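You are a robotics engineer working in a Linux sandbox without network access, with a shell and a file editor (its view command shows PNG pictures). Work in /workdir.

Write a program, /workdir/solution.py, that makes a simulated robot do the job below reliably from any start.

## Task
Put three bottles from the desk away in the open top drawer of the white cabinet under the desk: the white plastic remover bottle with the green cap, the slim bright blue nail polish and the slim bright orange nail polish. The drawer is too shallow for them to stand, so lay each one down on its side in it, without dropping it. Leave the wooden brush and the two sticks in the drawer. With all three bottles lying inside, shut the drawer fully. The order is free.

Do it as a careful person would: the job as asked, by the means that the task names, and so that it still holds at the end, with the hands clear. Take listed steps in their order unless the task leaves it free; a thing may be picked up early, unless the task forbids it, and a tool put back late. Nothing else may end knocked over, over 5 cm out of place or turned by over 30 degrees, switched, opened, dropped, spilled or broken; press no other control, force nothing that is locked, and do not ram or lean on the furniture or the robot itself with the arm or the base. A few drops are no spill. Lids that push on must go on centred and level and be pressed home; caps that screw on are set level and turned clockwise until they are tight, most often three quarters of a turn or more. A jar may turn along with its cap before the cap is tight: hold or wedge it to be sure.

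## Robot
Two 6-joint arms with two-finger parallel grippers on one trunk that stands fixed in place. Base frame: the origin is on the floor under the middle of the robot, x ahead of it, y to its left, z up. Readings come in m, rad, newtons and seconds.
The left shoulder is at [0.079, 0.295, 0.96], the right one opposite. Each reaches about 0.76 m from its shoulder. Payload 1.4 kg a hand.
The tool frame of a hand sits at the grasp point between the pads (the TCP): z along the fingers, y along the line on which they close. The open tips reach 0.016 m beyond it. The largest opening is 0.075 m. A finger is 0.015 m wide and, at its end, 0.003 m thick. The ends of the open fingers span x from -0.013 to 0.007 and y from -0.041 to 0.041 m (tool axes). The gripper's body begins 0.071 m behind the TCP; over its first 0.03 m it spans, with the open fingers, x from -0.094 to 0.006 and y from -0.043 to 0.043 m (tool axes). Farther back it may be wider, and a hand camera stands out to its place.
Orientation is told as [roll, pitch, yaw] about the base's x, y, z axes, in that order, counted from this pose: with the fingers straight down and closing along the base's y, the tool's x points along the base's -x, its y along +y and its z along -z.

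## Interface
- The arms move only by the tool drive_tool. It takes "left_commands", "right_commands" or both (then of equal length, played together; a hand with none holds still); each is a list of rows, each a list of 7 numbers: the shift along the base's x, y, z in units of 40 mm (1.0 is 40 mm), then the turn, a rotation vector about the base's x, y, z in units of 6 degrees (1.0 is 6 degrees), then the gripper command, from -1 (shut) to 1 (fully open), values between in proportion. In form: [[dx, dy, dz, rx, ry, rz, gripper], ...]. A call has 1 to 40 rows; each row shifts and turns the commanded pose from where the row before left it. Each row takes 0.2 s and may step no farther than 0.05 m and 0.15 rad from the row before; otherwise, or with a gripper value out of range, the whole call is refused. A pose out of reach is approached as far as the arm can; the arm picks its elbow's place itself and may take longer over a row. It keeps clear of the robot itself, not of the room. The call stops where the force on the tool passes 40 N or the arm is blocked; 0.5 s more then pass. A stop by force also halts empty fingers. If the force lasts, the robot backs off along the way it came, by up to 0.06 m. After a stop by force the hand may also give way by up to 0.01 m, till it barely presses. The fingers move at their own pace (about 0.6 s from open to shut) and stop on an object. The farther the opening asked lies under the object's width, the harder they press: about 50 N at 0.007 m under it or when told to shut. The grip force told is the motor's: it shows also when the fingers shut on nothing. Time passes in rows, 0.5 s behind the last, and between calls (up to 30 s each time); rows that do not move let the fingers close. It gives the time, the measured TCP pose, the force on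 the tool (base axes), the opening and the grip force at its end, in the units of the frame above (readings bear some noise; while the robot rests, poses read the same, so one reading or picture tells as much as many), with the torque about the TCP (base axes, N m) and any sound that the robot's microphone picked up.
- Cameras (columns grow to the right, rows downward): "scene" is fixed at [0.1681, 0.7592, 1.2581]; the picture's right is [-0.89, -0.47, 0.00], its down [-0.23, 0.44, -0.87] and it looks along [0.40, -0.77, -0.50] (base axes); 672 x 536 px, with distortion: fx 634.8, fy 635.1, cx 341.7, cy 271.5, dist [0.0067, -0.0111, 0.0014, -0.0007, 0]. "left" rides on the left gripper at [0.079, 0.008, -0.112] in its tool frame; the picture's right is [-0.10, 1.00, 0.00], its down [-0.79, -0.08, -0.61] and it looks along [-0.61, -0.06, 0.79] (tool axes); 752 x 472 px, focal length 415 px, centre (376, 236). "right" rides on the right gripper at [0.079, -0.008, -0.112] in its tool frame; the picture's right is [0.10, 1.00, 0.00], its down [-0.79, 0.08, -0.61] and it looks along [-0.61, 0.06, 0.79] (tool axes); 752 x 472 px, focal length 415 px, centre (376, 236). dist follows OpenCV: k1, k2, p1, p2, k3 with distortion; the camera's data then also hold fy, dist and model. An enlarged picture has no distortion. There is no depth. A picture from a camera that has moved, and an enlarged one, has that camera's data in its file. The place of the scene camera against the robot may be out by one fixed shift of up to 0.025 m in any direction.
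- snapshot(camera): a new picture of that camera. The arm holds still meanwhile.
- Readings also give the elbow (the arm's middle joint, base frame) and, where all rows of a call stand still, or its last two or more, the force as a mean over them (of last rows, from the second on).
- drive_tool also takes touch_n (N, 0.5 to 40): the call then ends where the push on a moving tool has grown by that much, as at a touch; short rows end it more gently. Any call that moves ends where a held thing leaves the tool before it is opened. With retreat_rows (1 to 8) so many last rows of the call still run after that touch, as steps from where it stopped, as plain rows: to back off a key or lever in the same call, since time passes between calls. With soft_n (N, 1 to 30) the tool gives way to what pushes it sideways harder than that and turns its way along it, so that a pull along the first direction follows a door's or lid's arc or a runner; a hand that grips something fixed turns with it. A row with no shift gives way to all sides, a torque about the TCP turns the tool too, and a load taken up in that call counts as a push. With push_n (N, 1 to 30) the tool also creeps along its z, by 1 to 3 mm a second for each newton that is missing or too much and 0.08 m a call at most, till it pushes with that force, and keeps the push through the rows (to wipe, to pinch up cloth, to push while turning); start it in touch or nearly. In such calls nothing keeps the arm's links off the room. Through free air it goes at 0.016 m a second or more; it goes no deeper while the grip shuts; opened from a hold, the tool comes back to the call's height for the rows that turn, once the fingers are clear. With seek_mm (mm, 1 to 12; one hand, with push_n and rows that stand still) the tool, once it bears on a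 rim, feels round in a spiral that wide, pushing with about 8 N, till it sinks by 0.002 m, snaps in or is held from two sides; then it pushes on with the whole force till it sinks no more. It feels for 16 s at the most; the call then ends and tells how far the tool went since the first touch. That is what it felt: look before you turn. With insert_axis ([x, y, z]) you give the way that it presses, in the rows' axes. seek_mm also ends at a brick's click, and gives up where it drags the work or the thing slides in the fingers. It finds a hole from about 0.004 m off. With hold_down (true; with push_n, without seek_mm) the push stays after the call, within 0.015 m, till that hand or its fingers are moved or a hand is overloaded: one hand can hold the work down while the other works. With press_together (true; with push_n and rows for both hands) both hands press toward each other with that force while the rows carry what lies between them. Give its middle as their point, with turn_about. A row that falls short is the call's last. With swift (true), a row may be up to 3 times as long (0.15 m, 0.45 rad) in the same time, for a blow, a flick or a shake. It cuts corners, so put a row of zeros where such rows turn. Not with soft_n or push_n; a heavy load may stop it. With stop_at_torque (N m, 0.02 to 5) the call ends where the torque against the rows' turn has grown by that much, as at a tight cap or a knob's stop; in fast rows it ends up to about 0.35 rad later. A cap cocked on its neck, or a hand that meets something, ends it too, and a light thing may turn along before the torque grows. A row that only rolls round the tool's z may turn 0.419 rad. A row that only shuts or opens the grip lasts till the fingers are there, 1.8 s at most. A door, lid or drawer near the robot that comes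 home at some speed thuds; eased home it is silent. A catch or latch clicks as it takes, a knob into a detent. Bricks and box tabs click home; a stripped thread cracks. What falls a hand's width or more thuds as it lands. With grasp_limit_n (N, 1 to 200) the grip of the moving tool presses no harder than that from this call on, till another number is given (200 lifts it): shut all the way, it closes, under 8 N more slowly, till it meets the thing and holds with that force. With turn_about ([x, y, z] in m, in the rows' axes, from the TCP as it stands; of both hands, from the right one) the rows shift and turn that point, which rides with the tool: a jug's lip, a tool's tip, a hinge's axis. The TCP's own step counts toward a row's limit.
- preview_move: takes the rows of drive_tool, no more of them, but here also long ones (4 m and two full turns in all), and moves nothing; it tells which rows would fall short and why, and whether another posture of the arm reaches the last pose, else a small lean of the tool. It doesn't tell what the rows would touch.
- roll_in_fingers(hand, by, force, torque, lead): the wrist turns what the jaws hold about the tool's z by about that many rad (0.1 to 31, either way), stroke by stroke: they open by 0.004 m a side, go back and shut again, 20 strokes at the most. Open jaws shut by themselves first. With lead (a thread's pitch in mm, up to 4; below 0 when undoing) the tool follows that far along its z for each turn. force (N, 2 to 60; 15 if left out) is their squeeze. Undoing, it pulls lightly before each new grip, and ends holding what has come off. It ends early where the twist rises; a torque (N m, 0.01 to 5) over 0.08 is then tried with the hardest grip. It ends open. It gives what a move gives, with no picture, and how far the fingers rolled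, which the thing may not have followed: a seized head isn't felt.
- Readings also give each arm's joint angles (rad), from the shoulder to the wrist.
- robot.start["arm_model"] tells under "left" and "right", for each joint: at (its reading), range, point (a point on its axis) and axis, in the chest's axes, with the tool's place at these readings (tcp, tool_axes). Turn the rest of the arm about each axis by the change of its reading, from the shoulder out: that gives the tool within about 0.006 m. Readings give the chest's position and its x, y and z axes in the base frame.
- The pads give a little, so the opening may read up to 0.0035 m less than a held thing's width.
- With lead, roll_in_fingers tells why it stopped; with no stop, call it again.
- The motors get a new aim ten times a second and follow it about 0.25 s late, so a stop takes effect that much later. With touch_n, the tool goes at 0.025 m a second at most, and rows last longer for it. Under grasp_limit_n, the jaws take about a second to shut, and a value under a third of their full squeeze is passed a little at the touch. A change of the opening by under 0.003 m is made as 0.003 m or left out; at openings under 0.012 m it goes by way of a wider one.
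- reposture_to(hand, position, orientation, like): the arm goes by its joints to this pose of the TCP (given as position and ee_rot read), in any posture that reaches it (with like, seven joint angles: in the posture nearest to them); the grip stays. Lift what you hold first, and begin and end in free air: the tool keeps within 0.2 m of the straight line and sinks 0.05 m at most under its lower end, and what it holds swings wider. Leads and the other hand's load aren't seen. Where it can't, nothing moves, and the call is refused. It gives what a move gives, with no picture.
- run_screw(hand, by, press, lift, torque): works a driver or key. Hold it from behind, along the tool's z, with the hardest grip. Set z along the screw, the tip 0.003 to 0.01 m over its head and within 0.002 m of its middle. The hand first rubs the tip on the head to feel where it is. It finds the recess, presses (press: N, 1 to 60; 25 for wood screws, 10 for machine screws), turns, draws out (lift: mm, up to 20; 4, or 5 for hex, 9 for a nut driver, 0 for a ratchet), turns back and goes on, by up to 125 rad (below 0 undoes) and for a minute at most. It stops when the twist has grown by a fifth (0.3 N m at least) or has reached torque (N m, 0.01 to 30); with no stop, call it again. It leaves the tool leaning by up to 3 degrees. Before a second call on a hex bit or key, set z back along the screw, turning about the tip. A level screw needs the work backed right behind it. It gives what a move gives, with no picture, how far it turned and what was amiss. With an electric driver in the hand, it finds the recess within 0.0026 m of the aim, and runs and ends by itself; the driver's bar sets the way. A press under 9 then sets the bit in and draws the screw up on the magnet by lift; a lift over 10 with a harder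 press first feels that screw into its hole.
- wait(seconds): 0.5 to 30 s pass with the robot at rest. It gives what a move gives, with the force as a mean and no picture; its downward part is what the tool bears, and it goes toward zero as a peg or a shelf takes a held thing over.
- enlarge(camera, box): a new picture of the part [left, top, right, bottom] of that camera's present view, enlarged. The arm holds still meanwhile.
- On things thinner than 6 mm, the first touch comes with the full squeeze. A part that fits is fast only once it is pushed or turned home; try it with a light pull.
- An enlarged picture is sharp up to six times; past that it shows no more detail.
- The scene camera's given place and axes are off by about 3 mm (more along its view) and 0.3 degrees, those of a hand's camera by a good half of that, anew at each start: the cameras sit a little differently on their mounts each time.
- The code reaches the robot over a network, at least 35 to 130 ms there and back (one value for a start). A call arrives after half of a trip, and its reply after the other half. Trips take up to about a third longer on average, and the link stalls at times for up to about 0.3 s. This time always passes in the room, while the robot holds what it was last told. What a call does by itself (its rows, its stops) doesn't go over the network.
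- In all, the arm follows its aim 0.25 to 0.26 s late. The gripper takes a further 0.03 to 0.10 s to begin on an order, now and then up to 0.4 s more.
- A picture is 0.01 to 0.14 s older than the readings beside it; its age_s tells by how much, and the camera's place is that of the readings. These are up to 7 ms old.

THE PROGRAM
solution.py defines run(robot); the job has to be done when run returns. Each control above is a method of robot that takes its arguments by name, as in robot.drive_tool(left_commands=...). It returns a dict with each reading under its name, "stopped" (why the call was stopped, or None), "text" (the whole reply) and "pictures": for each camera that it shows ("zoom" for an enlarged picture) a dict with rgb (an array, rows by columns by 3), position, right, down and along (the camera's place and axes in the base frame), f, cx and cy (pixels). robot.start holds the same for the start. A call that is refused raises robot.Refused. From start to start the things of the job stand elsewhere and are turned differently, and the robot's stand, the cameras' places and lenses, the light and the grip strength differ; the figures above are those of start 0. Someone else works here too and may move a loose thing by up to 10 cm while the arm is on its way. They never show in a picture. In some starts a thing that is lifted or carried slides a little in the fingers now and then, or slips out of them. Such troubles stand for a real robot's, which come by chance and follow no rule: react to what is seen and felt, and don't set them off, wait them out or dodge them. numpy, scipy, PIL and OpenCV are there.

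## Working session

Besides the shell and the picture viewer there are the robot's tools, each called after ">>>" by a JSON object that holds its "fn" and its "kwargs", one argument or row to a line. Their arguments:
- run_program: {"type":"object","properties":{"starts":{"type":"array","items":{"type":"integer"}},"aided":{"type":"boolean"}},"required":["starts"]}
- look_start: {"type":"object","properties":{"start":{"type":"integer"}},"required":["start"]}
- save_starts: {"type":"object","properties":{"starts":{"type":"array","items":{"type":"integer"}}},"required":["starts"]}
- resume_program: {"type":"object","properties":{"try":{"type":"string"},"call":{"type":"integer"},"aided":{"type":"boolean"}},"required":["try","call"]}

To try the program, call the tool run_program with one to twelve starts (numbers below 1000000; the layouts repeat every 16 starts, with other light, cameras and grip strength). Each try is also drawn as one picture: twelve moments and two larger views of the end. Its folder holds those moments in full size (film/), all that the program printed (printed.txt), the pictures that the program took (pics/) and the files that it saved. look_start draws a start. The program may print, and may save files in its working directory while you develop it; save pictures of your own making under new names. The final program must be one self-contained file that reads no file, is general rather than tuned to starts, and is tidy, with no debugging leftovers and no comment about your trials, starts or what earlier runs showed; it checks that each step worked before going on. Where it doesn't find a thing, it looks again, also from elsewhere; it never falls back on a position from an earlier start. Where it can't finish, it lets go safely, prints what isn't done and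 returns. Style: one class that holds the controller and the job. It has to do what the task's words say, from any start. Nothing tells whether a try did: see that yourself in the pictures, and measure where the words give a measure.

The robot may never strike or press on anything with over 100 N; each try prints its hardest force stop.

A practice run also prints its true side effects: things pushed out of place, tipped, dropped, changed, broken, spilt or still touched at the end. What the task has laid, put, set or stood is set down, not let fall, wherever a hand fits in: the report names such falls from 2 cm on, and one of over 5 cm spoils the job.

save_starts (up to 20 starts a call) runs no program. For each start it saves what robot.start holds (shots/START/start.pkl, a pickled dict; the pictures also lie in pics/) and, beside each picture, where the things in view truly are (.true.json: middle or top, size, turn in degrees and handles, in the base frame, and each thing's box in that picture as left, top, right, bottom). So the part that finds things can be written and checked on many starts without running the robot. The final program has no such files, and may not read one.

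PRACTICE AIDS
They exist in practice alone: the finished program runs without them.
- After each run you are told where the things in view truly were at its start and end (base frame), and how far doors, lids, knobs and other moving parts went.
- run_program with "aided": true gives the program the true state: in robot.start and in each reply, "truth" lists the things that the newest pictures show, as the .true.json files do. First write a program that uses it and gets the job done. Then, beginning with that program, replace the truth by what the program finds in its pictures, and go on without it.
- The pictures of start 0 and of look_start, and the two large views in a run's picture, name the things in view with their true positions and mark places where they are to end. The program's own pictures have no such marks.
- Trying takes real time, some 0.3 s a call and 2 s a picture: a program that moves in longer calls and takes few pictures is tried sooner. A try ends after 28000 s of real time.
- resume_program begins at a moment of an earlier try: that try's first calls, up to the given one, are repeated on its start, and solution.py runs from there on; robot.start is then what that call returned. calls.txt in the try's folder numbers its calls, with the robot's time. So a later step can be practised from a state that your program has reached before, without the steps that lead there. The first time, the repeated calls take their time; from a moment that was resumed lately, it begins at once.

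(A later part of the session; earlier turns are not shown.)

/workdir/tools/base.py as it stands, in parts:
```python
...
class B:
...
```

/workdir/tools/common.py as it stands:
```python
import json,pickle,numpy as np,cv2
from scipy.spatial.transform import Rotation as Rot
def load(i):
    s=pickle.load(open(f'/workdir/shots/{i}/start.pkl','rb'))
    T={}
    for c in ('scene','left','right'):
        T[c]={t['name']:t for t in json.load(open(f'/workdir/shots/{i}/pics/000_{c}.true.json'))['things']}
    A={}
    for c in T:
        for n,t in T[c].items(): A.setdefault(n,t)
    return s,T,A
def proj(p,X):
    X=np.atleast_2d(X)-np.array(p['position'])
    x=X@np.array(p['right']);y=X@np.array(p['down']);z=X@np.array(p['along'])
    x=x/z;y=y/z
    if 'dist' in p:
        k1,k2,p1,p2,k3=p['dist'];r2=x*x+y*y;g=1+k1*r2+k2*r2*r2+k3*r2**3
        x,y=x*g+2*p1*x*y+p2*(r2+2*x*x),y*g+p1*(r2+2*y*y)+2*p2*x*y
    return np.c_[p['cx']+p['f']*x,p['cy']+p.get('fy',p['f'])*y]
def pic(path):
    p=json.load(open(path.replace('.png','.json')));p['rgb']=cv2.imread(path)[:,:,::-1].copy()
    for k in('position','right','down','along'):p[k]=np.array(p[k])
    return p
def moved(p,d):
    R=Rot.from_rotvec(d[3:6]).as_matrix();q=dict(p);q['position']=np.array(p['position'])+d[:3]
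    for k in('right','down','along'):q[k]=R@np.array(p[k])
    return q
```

>>> {"fn": "run_program", "kwargs": {
  "starts": [2,4,8],
  "aided": true
}}

```text
start 2: the program ran to its end; ended at 61 s after 61 calls; force stops 0; side effects: none; picture: runs/005_start2/film.png
truly, at the start (base frame, m): tangerine nail polish middle [0.63, -0.015, 0.769], turned -90.0 degrees; top pedestal drawer inside top [0.593, -0.03, 0.49], turned -90.0 degrees; cobalt nail polish middle [0.68, -0.08, 0.769], turned -90.0 degrees; polish remover bottle middle [0.628, 0.066, 0.806], turned -27.0 degrees; top pedestal drawer middle [0.533, -0.03, 0.503], slid to 0.3 (shut 0.0, open 0.455); lid middle [0.628, 0.066, 0.867], turned -27.0 degrees; tangerine nail polish brush cap middle [0.63, -0.015, 0.783], turned -90.0 degrees; cobalt nail polish brush cap middle [0.68, -0.08, 0.783], turned -90.0 degrees
truly, at the end (base frame, m): tangerine nail polish middle [0.63, -0.015, 0.769], turned -90.0 degrees; top pedestal drawer inside top [0.593, -0.03, 0.49], turned -90.0 degrees; cobalt nail polish middle [0.68, -0.08, 0.769], turned -90.0 degrees; polish remover bottle middle [0.628, 0.066, 0.806], turned -27.0 degrees; top pedestal drawer middle [0.533, -0.03, 0.503], slid to 0.3 (shut 0.0, open 0.455)
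truly, parts that move: top pedestal drawer slides from 0 (shut) to 455 (open) mm: 300 at the start, 300 to 300 on the way, 300 at the end
.25 0.33 0.98] err [-0.5 -1.5 -5.5] rot [0.7 0.5 0.5] F [0.5, -1.0, -1.6] open 0.075 0.0 q [-0.115, -0.133, 0.0, 1.972, 1.309, 1.583, -0.106]  {}
right t 35.2 to [ 0.342 -0.08   0.9  ] err [-4.5 -0.8  4. ] rot [ 0.1  0.2 -0. ] F [-5.6, -4.9, -2.7] open 0.075 0.0 q [0.597, 0.482, 0.0, 1.529, 1.133, 1.567, 0.599]  {}
right t 36.8 to [ 0.372 -0.03   0.8  ] err [0.6 0.3 3.2] rot [-0.2 -0.6 -0.1] F [0.9, -0.9, -0.1] open 0.075 0.1 q [0.609, 1.009, 0.0, 1.086, 1.213, 1.459, 0.6]  {}
right t 38.3 to [ 0.342 -0.08   0.72 ] err [-1.4 -0.7 -3.1] rot [-0.3  0.7 -0. ] F [5.7, 3.4, -3.6] open 0.075 0.0 q [0.614, 0.789, 0.0, 1.852, 0.442, 1.618, 0.613]  {}
right t 40.2 to [ 0.392 -0.08   0.7  ] err [-1.6  1.7 -0.5] rot [-0.2  0.1 -0.1] F [2.5, 2.2, -0.5] open 0.075 0.1 q [0.599, 0.768, 0.0, 2.054, -0.112, 1.606, 0.068]  {}
right t 41.9 to [ 0.452 -0.15   0.68 ] err [1.3 1.1 2.3] rot [-0.1  0.  -0.3] F [-0.2, 1.5, 3.7] open 0.075 0.0 q [0.307, 0.878, 0.0, 2.248, -0.745, 1.363, -0.215]  {}
right t 44.4 to [ 0.432 -0.06   0.72 ] err [ 0.5 -0.5  4.9] rot [ 0.6 -0.2 -0.4] F [-6.1, -4.2, 2.2] open 0.075 0.2 q [0.616, 1.002, 0.0, 1.367, 0.702, 1.504, -0.771]  {}
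right t 46.1 to [ 0.412 -0.03   0.64 ] err [3.7 1.5 5.4] rot [ 0.9 -0.   0. ] F [-8.5, -7.1, 4.2] open 0.075 0.0 q [0.668, 1.328, 0.0, 1.058, 0.745, 1.56, -0.204]  {}
right t 49.0 to [ 0.432 -0.03   0.8  ] err [-1.7  1.9 -6.1] rot [0.  0.4 0.4] F [0.9, 0.9, -1.2] open 0.075 0.1 q [0.581, 0.944, 0.0, 1.18, 0.97, 1.635, 0.922]  {}
right t 51.1 to [ 0.452 -0.03   0.86 ] err [-1.2 -1.6 -5.7] rot [-0.5  0.7 -0.6] F [0.9, 0.4, -1.3] open 0.075 0.1 q [0.62, 0.646, 0.0, 1.484, 0.609, 1.688, 0.257]  {}
right t 52.6 to [ 0.492 -0.03   0.84 ] err [-4.4  4.8 -4.1] rot [0.1 1.1 0.4] F [3.9, 3.7, -0.2] open 0.075 0.0 q [0.611, 0.586, 0.0, 1.813, -0.009, 1.74, 0.19]  {}
right t 53.9 to [ 0.532 -0.05   0.82 ] err [0.2 0.9 6.4] rot [ 0.2 -0.2 -0.1] F [-0.3, 0.2, 3.6] open 0.075 0.1 q [0.529, 0.649, 0.0, 1.993, -0.545, 1.728, 0.093]  {}
right t 56.0 to [ 0.492 -0.11   0.85 ] err [-3.5  0.7 -7.2] rot [-0.4  0.8  0.8] F [-4.0, -3.7, -1.6] open 0.075 0.2 q [0.517, 0.532, 0.0, 1.801, 0.244, 1.984, 0.553]  {}
right t 57.9 to [ 0.342 -0.08   0.9  ] err [ 1.9 -3.2  3.1] rot [-0.3 -0.3 -0.1] F [-2.3, -3.1, -2.4] open 0.075 0.2 q [0.586, 0.494, 0.0, 1.513, 1.134, 1.578, 0.59]  {}
right t 60.6 to [ 0.25 -0.33  0.98] err [-0.9 -1.1 -2.1] rot [-0.8  0.5 -0.1] F [1.4, 1.5, -2.6] open 0.075 0.1 q [-0.122, -0.136, 0.0, 1.96, 1.323, 1.585, -0.119]  {}

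start 4: the program ran to its end; ended at 57 s after 53 calls; force stops 0; side effects: none; picture: runs/005_start4/film.png
truly, at the start (base frame, m): tangerine nail polish middle [0.68, 0.035, 0.769], turned -90.0 degrees; top pedestal drawer inside top [0.643, 0.02, 0.49], turned -90.0 degrees; cobalt nail polish middle [0.73, -0.03, 0.769], turned -90.0 degrees; polish remover bottle middle [0.79, 0.092, 0.806], turned 143.0 degrees; top pedestal drawer middle [0.583, 0.02, 0.503], slid to 0.3 (shut 0.0, open 0.455); tangerine nail polish brush cap middle [0.68, 0.035, 0.783], turned -90.0 degrees
truly, at the end (base frame, m): tangerine nail polish middle [0.68, 0.035, 0.769], turned -90.0 degrees; top pedestal drawer inside top [0.643, 0.02, 0.49], turned -90.0 degrees; cobalt nail polish middle [0.73, -0.03, 0.769], turned -90.0 degrees; polish remover bottle middle [0.79, 0.092, 0.806], turned 143.0 degrees; top pedestal drawer middle [0.583, 0.02, 0.503], slid to 0.3 (shut 0.0, open 0.455)
truly, parts that move: top pedestal drawer slides from 0 (shut) to 455 (open) mm: 300 at the start, 300 to 300 on the way, 300 at the end
99, 0.787, 0.0, 1.726, -0.422, 1.703, 0.082]  {}
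left t 26.9 to [0.542 0.1   0.85 ] err [-2.4 -0.9 -7.2] rot [ 0.1  0.7 -0.4] F [-2.3, 1.4, -1.9] open 0.075 0.1 q [0.48, 0.7, 0.0, 1.522, 0.344, 1.965, 0.527]  {}
left t 28.9 to [0.392 0.07  0.9  ] err [0.1 4.1 2.3] rot [-0.1 -0.4  0.6] F [-9.4, 5.3, -2.8] open 0.075 0.1 q [0.541, 0.679, 0.0, 1.222, 1.234, 1.574, 0.552]  {}
left t 31.9 to [0.25 0.33 0.98] err [ 1.1 -0.4 -0.9] rot [0.4 0.  0.3] F [1.2, -1.6, -0.1] open 0.075 0.0 q [-0.12, -0.134, 0.0, 1.955, 1.321, 1.578, -0.115]  {}
right t 35.0 to [ 0.392 -0.03   0.9  ] err [-1.   0.   2.4] rot [ 0.8 -0.1 -0.1] F [-9.1, -7.6, -1.3] open 0.075 0.1 q [0.621, 0.789, 0.0, 1.033, 1.309, 1.562, 0.621]  {}
skip [0.42200000000000004, 0.02, 0.8] 0 -12
right t 37.2 to [ 0.392 -0.03   0.72 ] err [2.  2.6 7.6] rot [ 0.8 -0.3 -0. ] F [1.1, 0.2, 1.4] open 0.075 0.0 q [0.641, 0.962, 0.0, 1.44, 0.658, 1.616, 0.641]  {}
right t 39.2 to [ 0.442 -0.03   0.7  ] err [-4.  -0.3 -5.5] rot [-0.7  0.7 -0.1] F [2.8, 2.7, -1.7] open 0.075 0.1 q [0.628, 0.942, 0.0, 1.681, 0.101, 1.618, 0.096]  {}
right t 41.1 to [ 0.502 -0.1    0.68 ] err [5.3 1.9 6.7] rot [ 0.1 -0.6 -0.5] F [1.2, 2.0, 3.6] open 0.075 0.1 q [0.387, 0.962, 0.0, 1.943, -0.545, 1.421, -0.155]  {}
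right t 43.7 to [ 0.482 -0.01   0.72 ] err [-0.5 -0.2  2. ] rot [ 0.4 -0.1 -0.4] F [-11.5, -8.6, 3.4] open 0.075 0.1 q [0.641, 1.374, 0.0, 0.621, 1.079, 1.506, -0.747]  {}
skip [0.462, 0.02, 0.64] -50 0
skip [0.48200000000000004, 0.02, 0.8] 20 5
right t 46.5 to [0.502 0.02  0.86 ] err [-1.5 -2.1 -7.9] rot [-0.4  0.8  0.1] F [1.8, 0.9, -0.9] open 0.075 0.3 q [0.641, 0.96, 0.0, 0.939, 0.838, 1.688, 0.264]  {}
right t 48.0 to [0.542 0.02  0.84 ] err [-4.3  1.6 -9.7] rot [-0.3  1.1  0.2] F [7.2, 5.7, -1.9] open 0.075 0.1 q [0.632, 0.831, 0.0, 1.401, 0.166, 1.763, 0.206]  {}
right t 49.6 to [0.582 0.    0.82 ] err [1.  2.3 9.6] rot [ 0.6 -0.5 -0.1] F [0.2, 0.7, 2.9] open 0.075 0.0 q [0.567, 0.838, 0.0, 1.613, -0.36, 1.759, 0.115]  {}
right t 51.7 to [ 0.542 -0.06   0.85 ] err [-5.4  2.8 -6.6] rot [-0.2  0.5  0.5] F [-6.5, -4.2, -0.7] open 0.075 0.0 q [0.562, 0.771, 0.0, 1.389, 0.433, 2.011, 0.599]  {}
right t 53.8 to [ 0.392 -0.03   0.9  ] err [ 0.4 -1.8 -0.4] rot [-0.1 -0.1 -0.2] F [-8.6, -5.8, -1.5] open 0.075 0.0 q [0.62, 0.801, 0.0, 1.023, 1.316, 1.574, 0.625]  {}
right t 57.0 to [ 0.25 -0.33  0.98] err [ 2.1 -1.8 -0.9] rot [-0.7  0.1  0. ] F [5.6, 0.4, 1.3] open 0.075 0.0 q [-0.126, -0.129, 0.0, 1.951, 1.319, 1.583, -0.127]  {}

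start 8: the program ran to its end; ended at 62 s after 63 calls; force stops 0; side effects: none; picture: runs/005_start8/film.png
truly, at the start (base frame, m): tangerine nail polish middle [0.58, 0.035, 0.769], turned -90.0 degrees; top pedestal drawer inside top [0.543, 0.02, 0.49], turned -90.0 degrees; cobalt nail polish middle [0.63, -0.03, 0.769], turned -90.0 degrees; polish remover bottle middle [0.716, 0.129, 0.806], turned -134.0 degrees; top pedestal drawer middle [0.483, 0.02, 0.503], slid to 0.3 (shut 0.0, open 0.455); tangerine nail polish brush cap middle [0.58, 0.035, 0.783], turned -90.0 degrees; cobalt nail polish brush cap middle [0.63, -0.03, 0.783], turned -90.0 degrees; lid middle [0.716, 0.129, 0.867], turned -134.0 degrees
truly, at the end (base frame, m): tangerine nail polish middle [0.58, 0.035, 0.769], turned -90.0 degrees; top pedestal drawer inside top [0.543, 0.02, 0.49], turned -90.0 degrees; cobalt nail polish middle [0.63, -0.03, 0.769], turned -90.0 degrees; polish remover bottle middle [0.716, 0.129, 0.806], turned -134.0 degrees; top pedestal drawer middle [0.483, 0.02, 0.503], slid to 0.3 (shut 0.0, open 0.455)
truly, parts that move: top pedestal drawer slides from 0 (shut) to 455 (open) mm: 300 at the start, 300 to 300 on the way, 300 at the end
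t 32.9 to [0.25 0.33 0.98] err [ 0.3  0.6 -5.5] rot [ 0.4  0.6 -0. ] F [0.5, -0.7, -2.5] open 0.075 0.0 q [-0.124, -0.127, 0.0, 1.969, 1.311, 1.58, -0.124]  {}
right t 35.7 to [ 0.292 -0.03   0.9  ] err [-3.4 -3.1 -0.9] rot [0.1 0.3 0.1] F [-5.0, -5.1, -1.4] open 0.075 0.1 q [0.773, 0.459, 0.0, 1.583, 1.103, 1.567, 0.771]  {}
right t 37.2 to [0.322 0.02  0.8  ] err [-1.7 -0.7  2.4] rot [-0.1 -0.5 -0.1] F [-7.3, -6.5, 1.1] open 0.075 0.1 q [0.759, 0.96, 0.0, 1.18, 1.148, 1.435, 0.752]  {}
right t 38.8 to [ 0.292 -0.03   0.72 ] err [-0.7 -3.1 -3.2] rot [-0.3  0.6  0.1] F [4.3, 4.3, -4.1] open 0.075 0.0 q [0.796, 0.773, 0.0, 1.887, 0.433, 1.628, 0.791]  {}
right t 40.7 to [ 0.342 -0.03   0.7  ] err [-0.4  0.4 -1.5] rot [-0.1  0.2  0.1] F [1.1, 3.0, 0.1] open 0.075 0.1 q [0.784, 0.757, 0.0, 2.084, -0.12, 1.677, 0.236]  {}
right t 42.5 to [ 0.402 -0.1    0.68 ] err [2.7 1.7 1.2] rot [ 0.1 -0.4 -0.2] F [1.0, 0.9, 3.5] open 0.075 0.1 q [0.51, 0.867, 0.0, 2.361, -0.878, 1.504, -0.072]  {}
right t 45.0 to [ 0.382 -0.01   0.72 ] err [ 0.2 -0.7  3. ] rot [ 0.5 -0.1 -0.3] F [-5.0, -5.1, 2.6] open 0.075 0.1 q [0.77, 0.983, 0.0, 1.417, 0.665, 1.515, -0.62]  {}
right t 46.9 to [0.362 0.02  0.64 ] err [ 0.8 -2.4  1.7] rot [ 0.5 -0.   0. ] F [-3.5, -6.0, 3.1] open 0.075 0.1 q [0.813, 1.311, 0.0, 1.117, 0.709, 1.566, -0.061]  {}
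right t 49.9 to [0.382 0.02  0.8  ] err [-2.9  0.7 -6.1] rot [-0.3  0.6  0.4] F [4.7, 3.3, -1.8] open 0.075 0.1 q [0.731, 0.908, 0.0, 1.25, 0.955, 1.646, 1.073]  {}
right t 52.0 to [0.402 0.02  0.86 ] err [ 0.9  0.  -5.3] rot [-0.2  0.7 -0.3] F [3.9, 3.9, 0.6] open 0.075 0.0 q [0.777, 0.632, 0.0, 1.503, 0.62, 1.744, 0.398]  {}
right t 53.5 to [0.442 0.02  0.84 ] err [-1.8  2.1 -5.1] rot [-0.1  0.8  0. ] F [3.3, 3.3, 0.0] open 0.075 0.0 q [0.771, 0.571, 0.0, 1.84, 0.005, 1.857, 0.312]  {}
right t 54.9 to [0.482 0.    0.82 ] err [0.9 3.1 3.8] rot [ 0.5 -0.2  0.1] F [-2.6, -1.0, 2.7] open 0.075 0.1 q [0.702, 0.628, 0.0, 2.042, -0.555, 1.869, 0.185]  {}
right t 56.9 to [ 0.442 -0.06   0.85 ] err [-3.4 -1.  -9. ] rot [-0.5  0.6  0.7] F [-3.6, -3.7, -2.4] open 0.075 0.0 q [0.686, 0.499, 0.0, 1.848, 0.302, 2.073, 0.716]  {}
right t 58.9 to [ 0.292 -0.03   0.9  ] err [-0.4 -2.7 -3. ] rot [-0.3 -0.5 -0.1] F [0.8, -1.5, -2.4] open 0.075 0.1 q [0.775, 0.464, 0.0, 1.581, 1.094, 1.581, 0.775]  {}
right t 61.8 to [ 0.25 -0.33  0.98] err [-1.3 -1.5 -4.5] rot [-0.7  0.5 -0.2] F [0.0, 0.5, -2.2] open 0.075 0.1 q [-0.127, -0.134, 0.0, 1.97, 1.314, 1.583, -0.122]  {}
```

```bash
cd /workdir; python3 - <<'E'
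import pickle,cv2,numpy as np
L=pickle.load(open('runs/005_start8/log.pkl','rb'))
H=[l for l in L if l['cam']!='scene']
print(len(H),[l['cam'][0] for l in H])
ims=[np.clip(255*(H[i]['pic']['rgb'][:,:,::-1]/255.)**0.6,0,255).astype(np.uint8) for i in (3,4,7,8,17,18)]
cv2.imwrite('view/a.png',np.vstack([np.hstack(ims[:2]),np.hstack(ims[2:4]),np.hstack(ims[4:])]))
E
```

```text
26 ['l', 'l', 'l', 'l', 'l', 'l', 'l', 'l', 'l', 'l', 'l', 'l', 'l', 'r', 'r', 'r', 'r', 'r', 'r', 'r', 'r', 'r', 'r', 'r', 'r', 'r']
```

View /workdir/view/a.png

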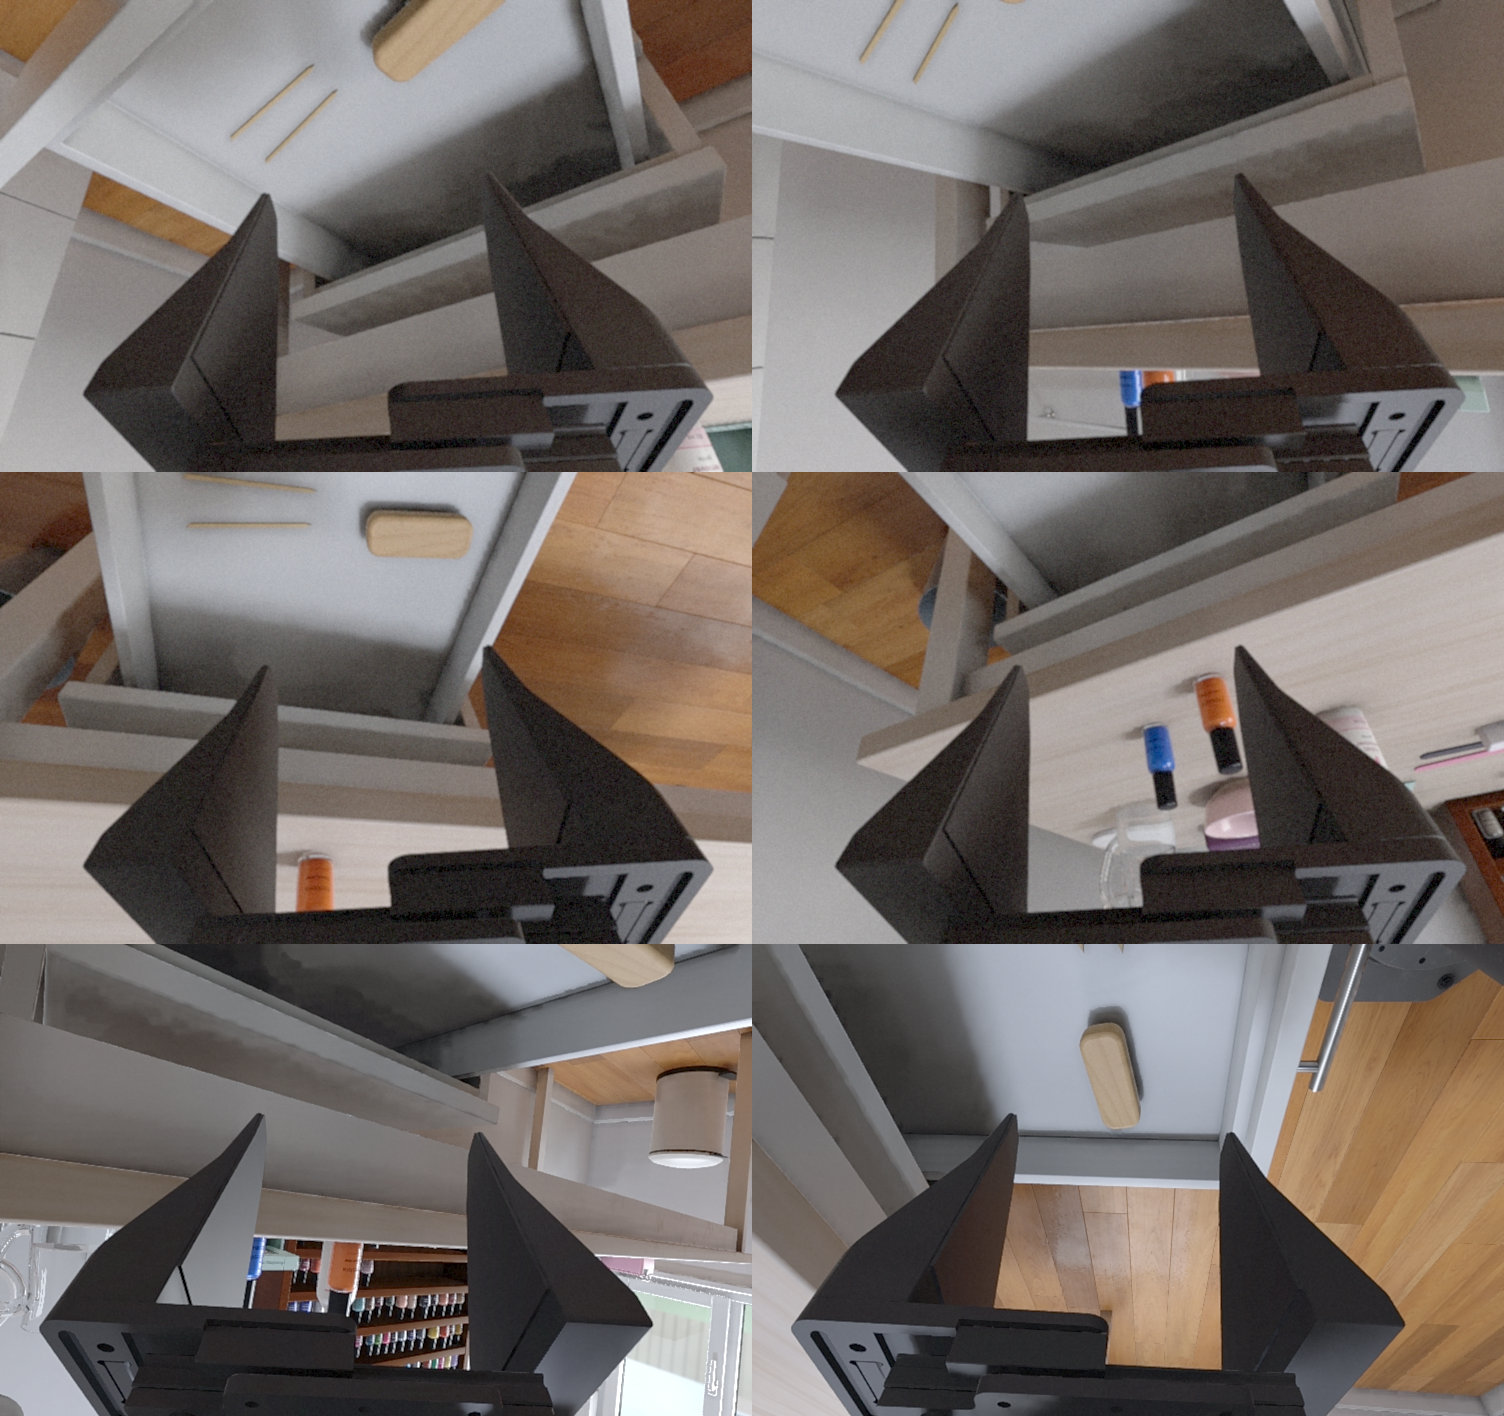

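```bash
cd /workdir; cat > tools/fit.py <<'E'
import numpy as np,cv2
from scipy.spatial.transform import Rotation as Rot
def view(p):
    im=p['rgb'];f=p['f'];cx,cy=p['cx']-.5,p['cy']-.5
    if p.get('dist') is not None:
        K=np.array([[f,0,cx],[0,p['fy'],cy],[0,0,1]]);K2=K.copy();K2[1,1]=f
        im=cv2.undistort(im,K,np.array(p['dist'],float),None,K2)
    R=Rot.from_matrix(np.stack([p['right'],p['down'],p['along']],1)).as_matrix()
    s=cv2.GaussianBlur(im.astype(np.float32),(0,0),1.0);L=np.log(s+20)
    F=np.dstack([L.mean(2),(L[...,0]-L[...,2]),(L[...,1]-(L[...,0]+L[...,2])/2)])
    return dict(im=im,f=f,c=np.array([cx,cy]),C=np.array(p['position'],float),R=R,F=F,gx=cv2.Sobel(F,-1,1,0)/8,gy=cv2.Sobel(F,-1,0,1)/8,mask=np.ones(im.shape[:2],bool))
def project(v,X,C=None,R=None):
    C=v['C'] if C is None else C;R=v['R'] if R is None else R
    Y=(X-C)@R;return v['c']+v['f']*Y[...,:2]/np.maximum(Y[...,2:],1e-3)
def sample(img,uv):
    sh=uv.shape[:-1];m=uv.reshape(sh[0],-1,2).astype(np.float32)
    return cv2.remap(img,m,None,cv2.INTER_LINEAR,borderMode=cv2.BORDER_REPLICATE).reshape(sh+img.shape[2:])
DIM=dict(pt=0.5705,pb=0.457,pw=0.2085,pd=0.018,wt=0.546,wi=0.1655,wo=0.1775,wf=0.031,fl=0.49,ue=0.245,dt=0.715,ua=0.275,za=0.645,uc=0.3,c0=0.575,c1=0.6,cw=0.21,ve=-0.32)
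def model(D):
    g=type('o',(),D)
    boxes=np.array([[0,-g.pw,g.pb,g.pd,g.pw,g.pt],[g.pd,-g.wo,.48,g.wf,g.wo,g.wt],[g.pd,-g.wo,.48,.5,-g.wi,g.wt],[g.pd,g.wi,.48,.5,g.wo,g.wt],[g.pd,-g.wo,.48,.5,g.wo,g.fl],
      [g.ue,g.ve,g.dt,g.ue+.7,1.5,.74],[g.ua,g.ve+.03,g.za,g.ua+.02,1.5,g.dt],[g.uc,-g.cw,g.c0,.8,g.cw,g.c1],[g.uc+.02,-g.cw,0,.8,-g.cw+.018,g.c0],[g.uc+.02,g.cw-.018,0,.8,g.cw,g.c0],[g.ua,g.ve+.03,0,g.ua+.05,g.ve+.08,g.dt]])
    E=[]
    def alongv(u,z,a,b):E.append([(u,a,z),(u,b,z)])
    alongv(0,g.pt,-g.pw,g.pw);alongv(g.pd,g.pt,-g.pw,g.pw);alongv(0,g.pb,-g.pw,g.pw)
    alongv(g.wf,g.wt,-g.wi,g.wi);alongv(g.wf,g.fl,-g.wi,g.wi)
    alongv(g.ue,.74,g.ve,.7);alongv(g.ue,g.dt,g.ve,.7);alongv(g.ua,g.za,-.2,.6);alongv(g.uc,g.c0,-g.cw,g.cw);alongv(g.uc,g.c1,-g.cw,g.cw)
    E.append([(g.ue,g.ve,.74),(g.ue+.4,g.ve,.74)])
    for s in(-1,1):
        E+=[[(0,s*g.pw,g.pt),(g.pd,s*g.pw,g.pt)],[(0,s*g.pw,g.pb),(0,s*g.pw,g.pt)],[(g.pd,s*g.pw,g.pb),(g.pd,s*g.pw,g.pt)]]
        E+=[[(g.wf,s*g.wi,g.wt),(.32,s*g.wi,g.wt)],[(g.pd,s*g.wo,g.wt),(.32,s*g.wo,g.wt)],[(g.wf,s*g.wi,g.fl),(.26,s*g.wi,g.fl)],[(g.uc,s*g.cw,g.c0),(g.uc,s*g.cw,g.c1)]]
    return boxes,np.array(E)
_,E0=model(DIM)
_len=np.linalg.norm(E0[:,1]-E0[:,0],axis=1);_n=np.maximum(4,(_len/0.01).astype(int))
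EI=np.repeat(np.arange(len(E0)),_n);ET=np.concatenate([(np.arange(n)+.5)/n for n in _n])
def points(D):
    boxes,E=model(D);d=E[EI,1]-E[EI,0]
    return boxes,E[EI,0]+d*ET[:,None],d/np.linalg.norm(d,axis=1,keepdims=True)
def hidden(C,X,boxes):
    d=(X-C)[:,None,:];d=np.where(abs(d)<1e-9,1e-9,d)
    a=(boxes[None,:,:3]+7e-4-C)/d;b=(boxes[None,:,3:]-7e-4-C)/d
    t0=np.minimum(a,b).max(2);t1=np.maximum(a,b).min(2)
    return ((t0<t1)&(t0<1)&(t1>0)).any(1)
def inview(v,uv,m=4):
    h,w=v['mask'].shape;ok=(uv[...,0]>m)&(uv[...,0]<w-1-m)&(uv[...,1]>m)&(uv[...,1]<h-1-m)
    return ok&v['mask'][np.clip(uv[...,1],0,h-1).astype(int),np.clip(uv[...,0],0,w-1).astype(int)]
def handmask(v,h):
    P=np.array([(272,172),(292,190),(294,425),(378,420),(378,362),(498,358),(474,160),(500,155),(660,290),(735,385),(690,480),(140,480),(62,392),(110,330)],float)
    if h=='right':P[:,0]=752-P[:,0]
    m=np.zeros(v['mask'].shape,np.uint8);cv2.fillPoly(m,[P.astype(np.int32)],1);v['mask']=cv2.dilate(m,np.ones((11,11),np.uint8))==0
def oriented(v,sig):
    out=[]
    for k in range(12):
        a=k*np.pi/12;n=np.linalg.norm(v['gx']*np.cos(a)+v['gy']*np.sin(a),axis=2);t=np.linalg.norm(-v['gx']*np.sin(a)+v['gy']*np.cos(a),axis=2)
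        s=np.maximum(n-2*t-.003,0);s=(s/(s+.015)*v['mask']).astype(np.float32)
        out.append(cv2.GaussianBlur(s,(0,0),sig)-cv2.GaussianBlur(s,(0,0),sig*4))
    return np.array(out)
def normals(v,X,T,C,R):
    uv=project(v,X,C,R);t=project(v,X+1e-3*T,C,R)-uv;t/=np.linalg.norm(t,axis=-1,keepdims=True)+1e-12
    return uv,np.stack([-t[...,1],t[...,0]],-1)
def score(v,S,uv,n):
    h,w=v['mask'].shape;k=np.round(np.arctan2(n[...,1],n[...,0])/np.pi*12).astype(int)%12
    return (S[k,np.clip(uv[...,1]+.5,0,h-1).astype(int),np.clip(uv[...,0]+.5,0,w-1).astype(int)]*inview(v,uv)).sum(-1)
def match(v,uv,n,W):
    s=np.arange(-W-1,W+1.01,.5);t=np.stack([n[:,1],-n[:,0]],1)
    P=uv[:,None,None]+s[None,:,None,None]*n[:,None,None]+np.arange(-3,3.1,1.5)[None,None,:,None]*t[:,None,None]
    g=(sample(v['gx'],P)*n[:,0,None,None,None]+sample(v['gy'],P)*n[:,1,None,None,None]).mean(2)
    g=np.linalg.norm(g,axis=-1);pk=np.zeros_like(g,bool);pk[:,1:-1]=(g[:,1:-1]>=g[:,:-2])&(g[:,1:-1]>g[:,2:])
    q=pk*g/(g+.02)*np.exp(-.5*(s/(.6*W))**2);j=np.clip(q.argmax(1),1,len(s)-2);i=np.arange(len(uv))
    a,b,c=g[i,j-1],g[i,j],g[i,j+1];off=s[j]+.25*np.clip((a-c)/np.minimum(a-2*b+c,-1e-9),-1,1)
    return uv+off[:,None]*n,np.clip((b-.004)/(b+.01),0,1)*pk[i,j]
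def apply(v,d,piv):
    Q=Rot.from_rotvec(d[3:]).as_matrix();return piv+Q@(v['C']-piv)+d[:3],Q@v['R']
def refine(v,X,T,boxes,d,piv,sig,Ws=(8,5,3,2,2)):
    for W in Ws:
        C,R=apply(v,d,piv);uv,n=normals(v,X,T,C,R);ok=inview(v,uv)&~hidden(C,X,boxes)&((X-C)@R[:,2]>.05)
        if ok.sum()<10:return d,None
        m,w=match(v,uv[ok],n[ok],W);Xo=X[ok];n=n[ok]
        for it in range(4):
            r=((project(v,Xo,*apply(v,d,piv))-m)*n).sum(1)
            J=np.stack([(((project(v,Xo,*apply(v,d+e*1e-5,piv))-m)*n).sum(1)-r)/1e-5 for e in np.eye(6)],1)
            ww=w/(1+(r/(W/4))**2)/4
            H=J.T@(J*ww[:,None])+np.diag(1/sig**2);d=d-np.linalg.solve(H,J.T@(ww*r)+d/sig**2)
    return d,dict(ok=ok,m=m,n=n,w=w,r=r,q=(w*np.exp(-r**2/2)).sum(),N=ok.sum(),cov=np.linalg.inv(H))
def search(v,X,T,boxes,piv,sig,hand=True):
    S=oriented(v,3 if hand else 2);vis=~hidden(v['C'],X,boxes)&((X-v['C'])@v['R'][:,2]>.05)
    if hand:
        g=np.radians(np.arange(-7,7.1,1));G=np.stack(np.meshgrid(g,g,g),-1).reshape(-1,3);G=G[np.linalg.norm(G,axis=1)<np.radians(8.5)];G=np.c_[0*G,G]
    else:
        g=np.arange(-.028,.0281,.004);G=np.stack(np.meshgrid(g,g,g),-1).reshape(-1,3);G=np.c_[G,0*G]
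    Q=Rot.from_rotvec(G[:,3:]).as_matrix();C=piv+Q@(v['C']-piv)+G[:,:3];R=Q@v['R']
    sc=score(v,S,*normals(v,X[vis][None,::2],T[vis][None,::2],C[:,None],R))
    best=[]
    for k in range(6):
        j=sc.argmax();sc[np.linalg.norm((G-G[j])/np.r_[[.01]*3,[.035]*3],axis=1)<1]=-1e9
        d,o=refine(v,X,T,boxes,G[j],piv,sig)
        if o:best.append((o['q']-.5*((d/sig)**2).sum(),d,o))
    return max(best,key=lambda b:b[0])[1:] if best else (np.zeros(6),None)
def overlay(v,X,d,piv,o):
    im=np.clip(255*(v['im'][:,:,::-1]/255.)**.7,0,255).astype(np.uint8).copy()
    if o:
        for p,r,w in zip(project(v,X[o['ok']],*apply(v,d,piv)),o['r'],o['w']):cv2.circle(im,(int(p[0]*16),int(p[1]*16)),20,(0,255,0) if abs(r)<1 and w>.1 else (0,0,255),-1,cv2.LINE_AA,4)
    return im
def todrawer(v,handle,axis):
    a=-np.array(axis,float);a/=np.linalg.norm(a);Q=np.array([a,[-a[1],a[0],0],[0,0,1]]);o=np.array([handle[0],handle[1],0])+0.038*a
    v['C']=Q@(v['C']-o);v['R']=Q@v['R'];return Q,o
E
cat > tools/calib.py <<'E'
import sys;sys.path.insert(0,'/workdir/tools')
from common import *;from fit import *;import fit
from scipy.optimize import least_squares
np.set_printoptions(precision=1,suppress=True,linewidth=200)
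def views():
    V=[]
    for st in(2,4,8):
        dr=load(st)[2]['top pedestal drawer']
        for l in pickle.load(open(f'/workdir/runs/005_start{st}/log.pkl','rb')):
            if l['cam']=='scene':continue
            v=view(l['pic']);Q,o=todrawer(v,dr['handles'][0],dr['axis']);h=l['cam'];handmask(v,h)
            v.update(piv=Q@(np.array(l['read'][h+'_position'])-o),sig=np.r_[[.008]*3,[.06]*3],hand=h,st=st,read=l['read']);V.append(v)
    for st in range(16):
        s,T,A=load(st);dr=A['top pedestal drawer'];v=view(s['pictures']['scene']);todrawer(v,dr['handles'][0],dr['axis'])
        v.update(piv=v['C'],sig=np.r_[[.015]*3,[.004]*3],hand=None,st=st);V.append(v)
    return V
if __name__=='__main__':
    V=views();D=dict(DIM);boxes,X,T=points(D)
    for v in V: v['d'],v['o']=search(v,X,T,boxes,v['piv'],v['sig'],v['hand'] is not None)
    keys=[k for k in D if k not in('fl','wi')]
    for rnd,Ws in enumerate([(14,),(10,),(8,),(5,),(4,),(3,),(2,),(2,)]):
        boxes,X,T=points(D);dX=np.stack([(points({**D,k:D[k]+1e-4})[1]-X)/1e-4 for k in keys],-1)
        H=np.eye(len(keys))/.02**2;g=np.zeros(len(keys))
        for v in V:
            v['d'],o=refine(v,X,T,boxes,v['d'],v['piv'],v['sig'],Ws);v['o']=o
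            if not o:continue
            ok=o['ok'];f=lambda Y,d:((project(v,Y,*apply(v,d,v['piv']))-o['m'])*o['n']).sum(1)
            r=f(X[ok],v['d']);A=np.stack([(f(X[ok]+dX[ok,:,j]*1e-5,v['d'])-r)/1e-5 for j in range(len(keys))],1);B=np.stack([(f(X[ok],v['d']+e*1e-5)-r)/1e-5 for e in np.eye(6)],1)
            w=o['w']/(1+(r/(Ws[0]/3))**2)/4;Hbb=np.linalg.inv(B.T@(B*w[:,None])+np.diag(1/v['sig']**2));Hab=A.T@(B*w[:,None])
            H+=A.T@(A*w[:,None])-Hab@Hbb@Hab.T;g+=A.T@(w*r)-Hab@Hbb@(B.T@(w*r)+v['d']/v['sig']**2)
        for k,x in zip(keys,-np.linalg.solve(H,g)):D[k]=round(D[k]+x,4)
        print({k:float(x) for k,x in D.items()},sum(v['o']['q'] for v in V if v['o']))
        if rnd in(2,5):
            boxes,X,T=points(D)
            for v in V: v['d'],v['o']=search(v,X,T,boxes,v['piv'],v['sig'],v['hand'] is not None)
    ims=[cv2.resize(overlay(v,X,v['d'],v['piv'],v['o']),(640,420),interpolation=cv2.INTER_AREA) for v in [V[i] for i in(0,1,3,4,8,17,-16,-13,-12)]]
    cv2.imwrite('/workdir/view/a.png',np.vstack([np.hstack(ims[i:i+3]) for i in(0,3,6)]))
E
time python3 tools/calib.py
```

```text
{'pt': 0.5749, 'pb': 0.4599, 'pw': 0.2071, 'pd': 0.0177, 'wt': 0.548, 'wi': 0.1655, 'wo': 0.1778, 'wf': 0.0297, 'fl': 0.49, 'ue': 0.2475, 'dt': 0.7137, 'ua': 0.2781, 'za': 0.6454, 'uc': 0.3009, 'c0': 0.5761, 'c1': 0.5995, 'cw': 0.2098, 've': -0.3161} 13809.692457196801
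{'pt': 0.5751, 'pb': 0.4605, 'pw': 0.2074, 'pd': 0.0177, 'wt': 0.5485, 'wi': 0.1655, 'wo': 0.1779, 'wf': 0.0297, 'fl': 0.49, 'ue': 0.248, 'dt': 0.7135, 'ua': 0.2814, 'za': 0.6451, 'uc': 0.3, 'c0': 0.5783, 'c1': 0.6007, 'cw': 0.2094, 've': -0.317} 15347.583944094042
{'pt': 0.5752, 'pb': 0.4605, 'pw': 0.2076, 'pd': 0.0176, 'wt': 0.5487, 'wi': 0.1655, 'wo': 0.178, 'wf': 0.0298, 'fl': 0.49, 'ue': 0.2483, 'dt': 0.7135, 'ua': 0.2857, 'za': 0.6437, 'uc': 0.2999, 'c0': 0.579, 'c1': 0.601, 'cw': 0.2093, 've': -0.3177} 16083.570761753315
{'pt': 0.5753, 'pb': 0.4601, 'pw': 0.208, 'pd': 0.0175, 'wt': 0.549, 'wi': 0.1655, 'wo': 0.1782, 'wf': 0.0299, 'fl': 0.49, 'ue': 0.2488, 'dt': 0.7135, 'ua': 0.2878, 'za': 0.6432, 'uc': 0.2997, 'c0': 0.5797, 'c1': 0.6015, 'cw': 0.2093, 've': -0.3188} 16835.10656098551
{'pt': 0.5753, 'pb': 0.46, 'pw': 0.2082, 'pd': 0.0175, 'wt': 0.5491, 'wi': 0.1655, 'wo': 0.1783, 'wf': 0.0299, 'fl': 0.49, 'ue': 0.2491, 'dt': 0.7136, 'ua': 0.2904, 'za': 0.6426, 'uc': 0.2996, 'c0': 0.58, 'c1': 0.6018, 'cw': 0.2094, 've': -0.319} 16920.421206460138
{'pt': 0.5753, 'pb': 0.46, 'pw': 0.2083, 'pd': 0.0175, 'wt': 0.5492, 'wi': 0.1655, 'wo': 0.1783, 'wf': 0.0299, 'fl': 0.49, 'ue': 0.2494, 'dt': 0.7136, 'ua': 0.2929, 'za': 0.6421, 'uc': 0.2995, 'c0': 0.5803, 'c1': 0.602, 'cw': 0.2093, 've': -0.3193} 17293.913513569787
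{'pt': 0.5754, 'pb': 0.46, 'pw': 0.2085, 'pd': 0.0175, 'wt': 0.5494, 'wi': 0.1655, 'wo': 0.1784, 'wf': 0.0299, 'fl': 0.49, 'ue': 0.2497, 'dt': 0.7137, 'ua': 0.2938, 'za': 0.642, 'uc': 0.2996, 'c0': 0.5805, 'c1': 0.6022, 'cw': 0.2092, 've': -0.3196} 18018.838762942523
{'pt': 0.5755, 'pb': 0.4599, 'pw': 0.2085, 'pd': 0.0175, 'wt': 0.5495, 'wi': 0.1655, 'wo': 0.1784, 'wf': 0.0299, 'fl': 0.49, 'ue': 0.2498, 'dt': 0.7137, 'ua': 0.2942, 'za': 0.6419, 'uc': 0.2996, 'c0': 0.5806, 'c1': 0.6023, 'cw': 0.2092, 've': -0.3197} 18083.998960080655
real	2m17.037s
user	2m11.749s
sys	0m4.771s
```

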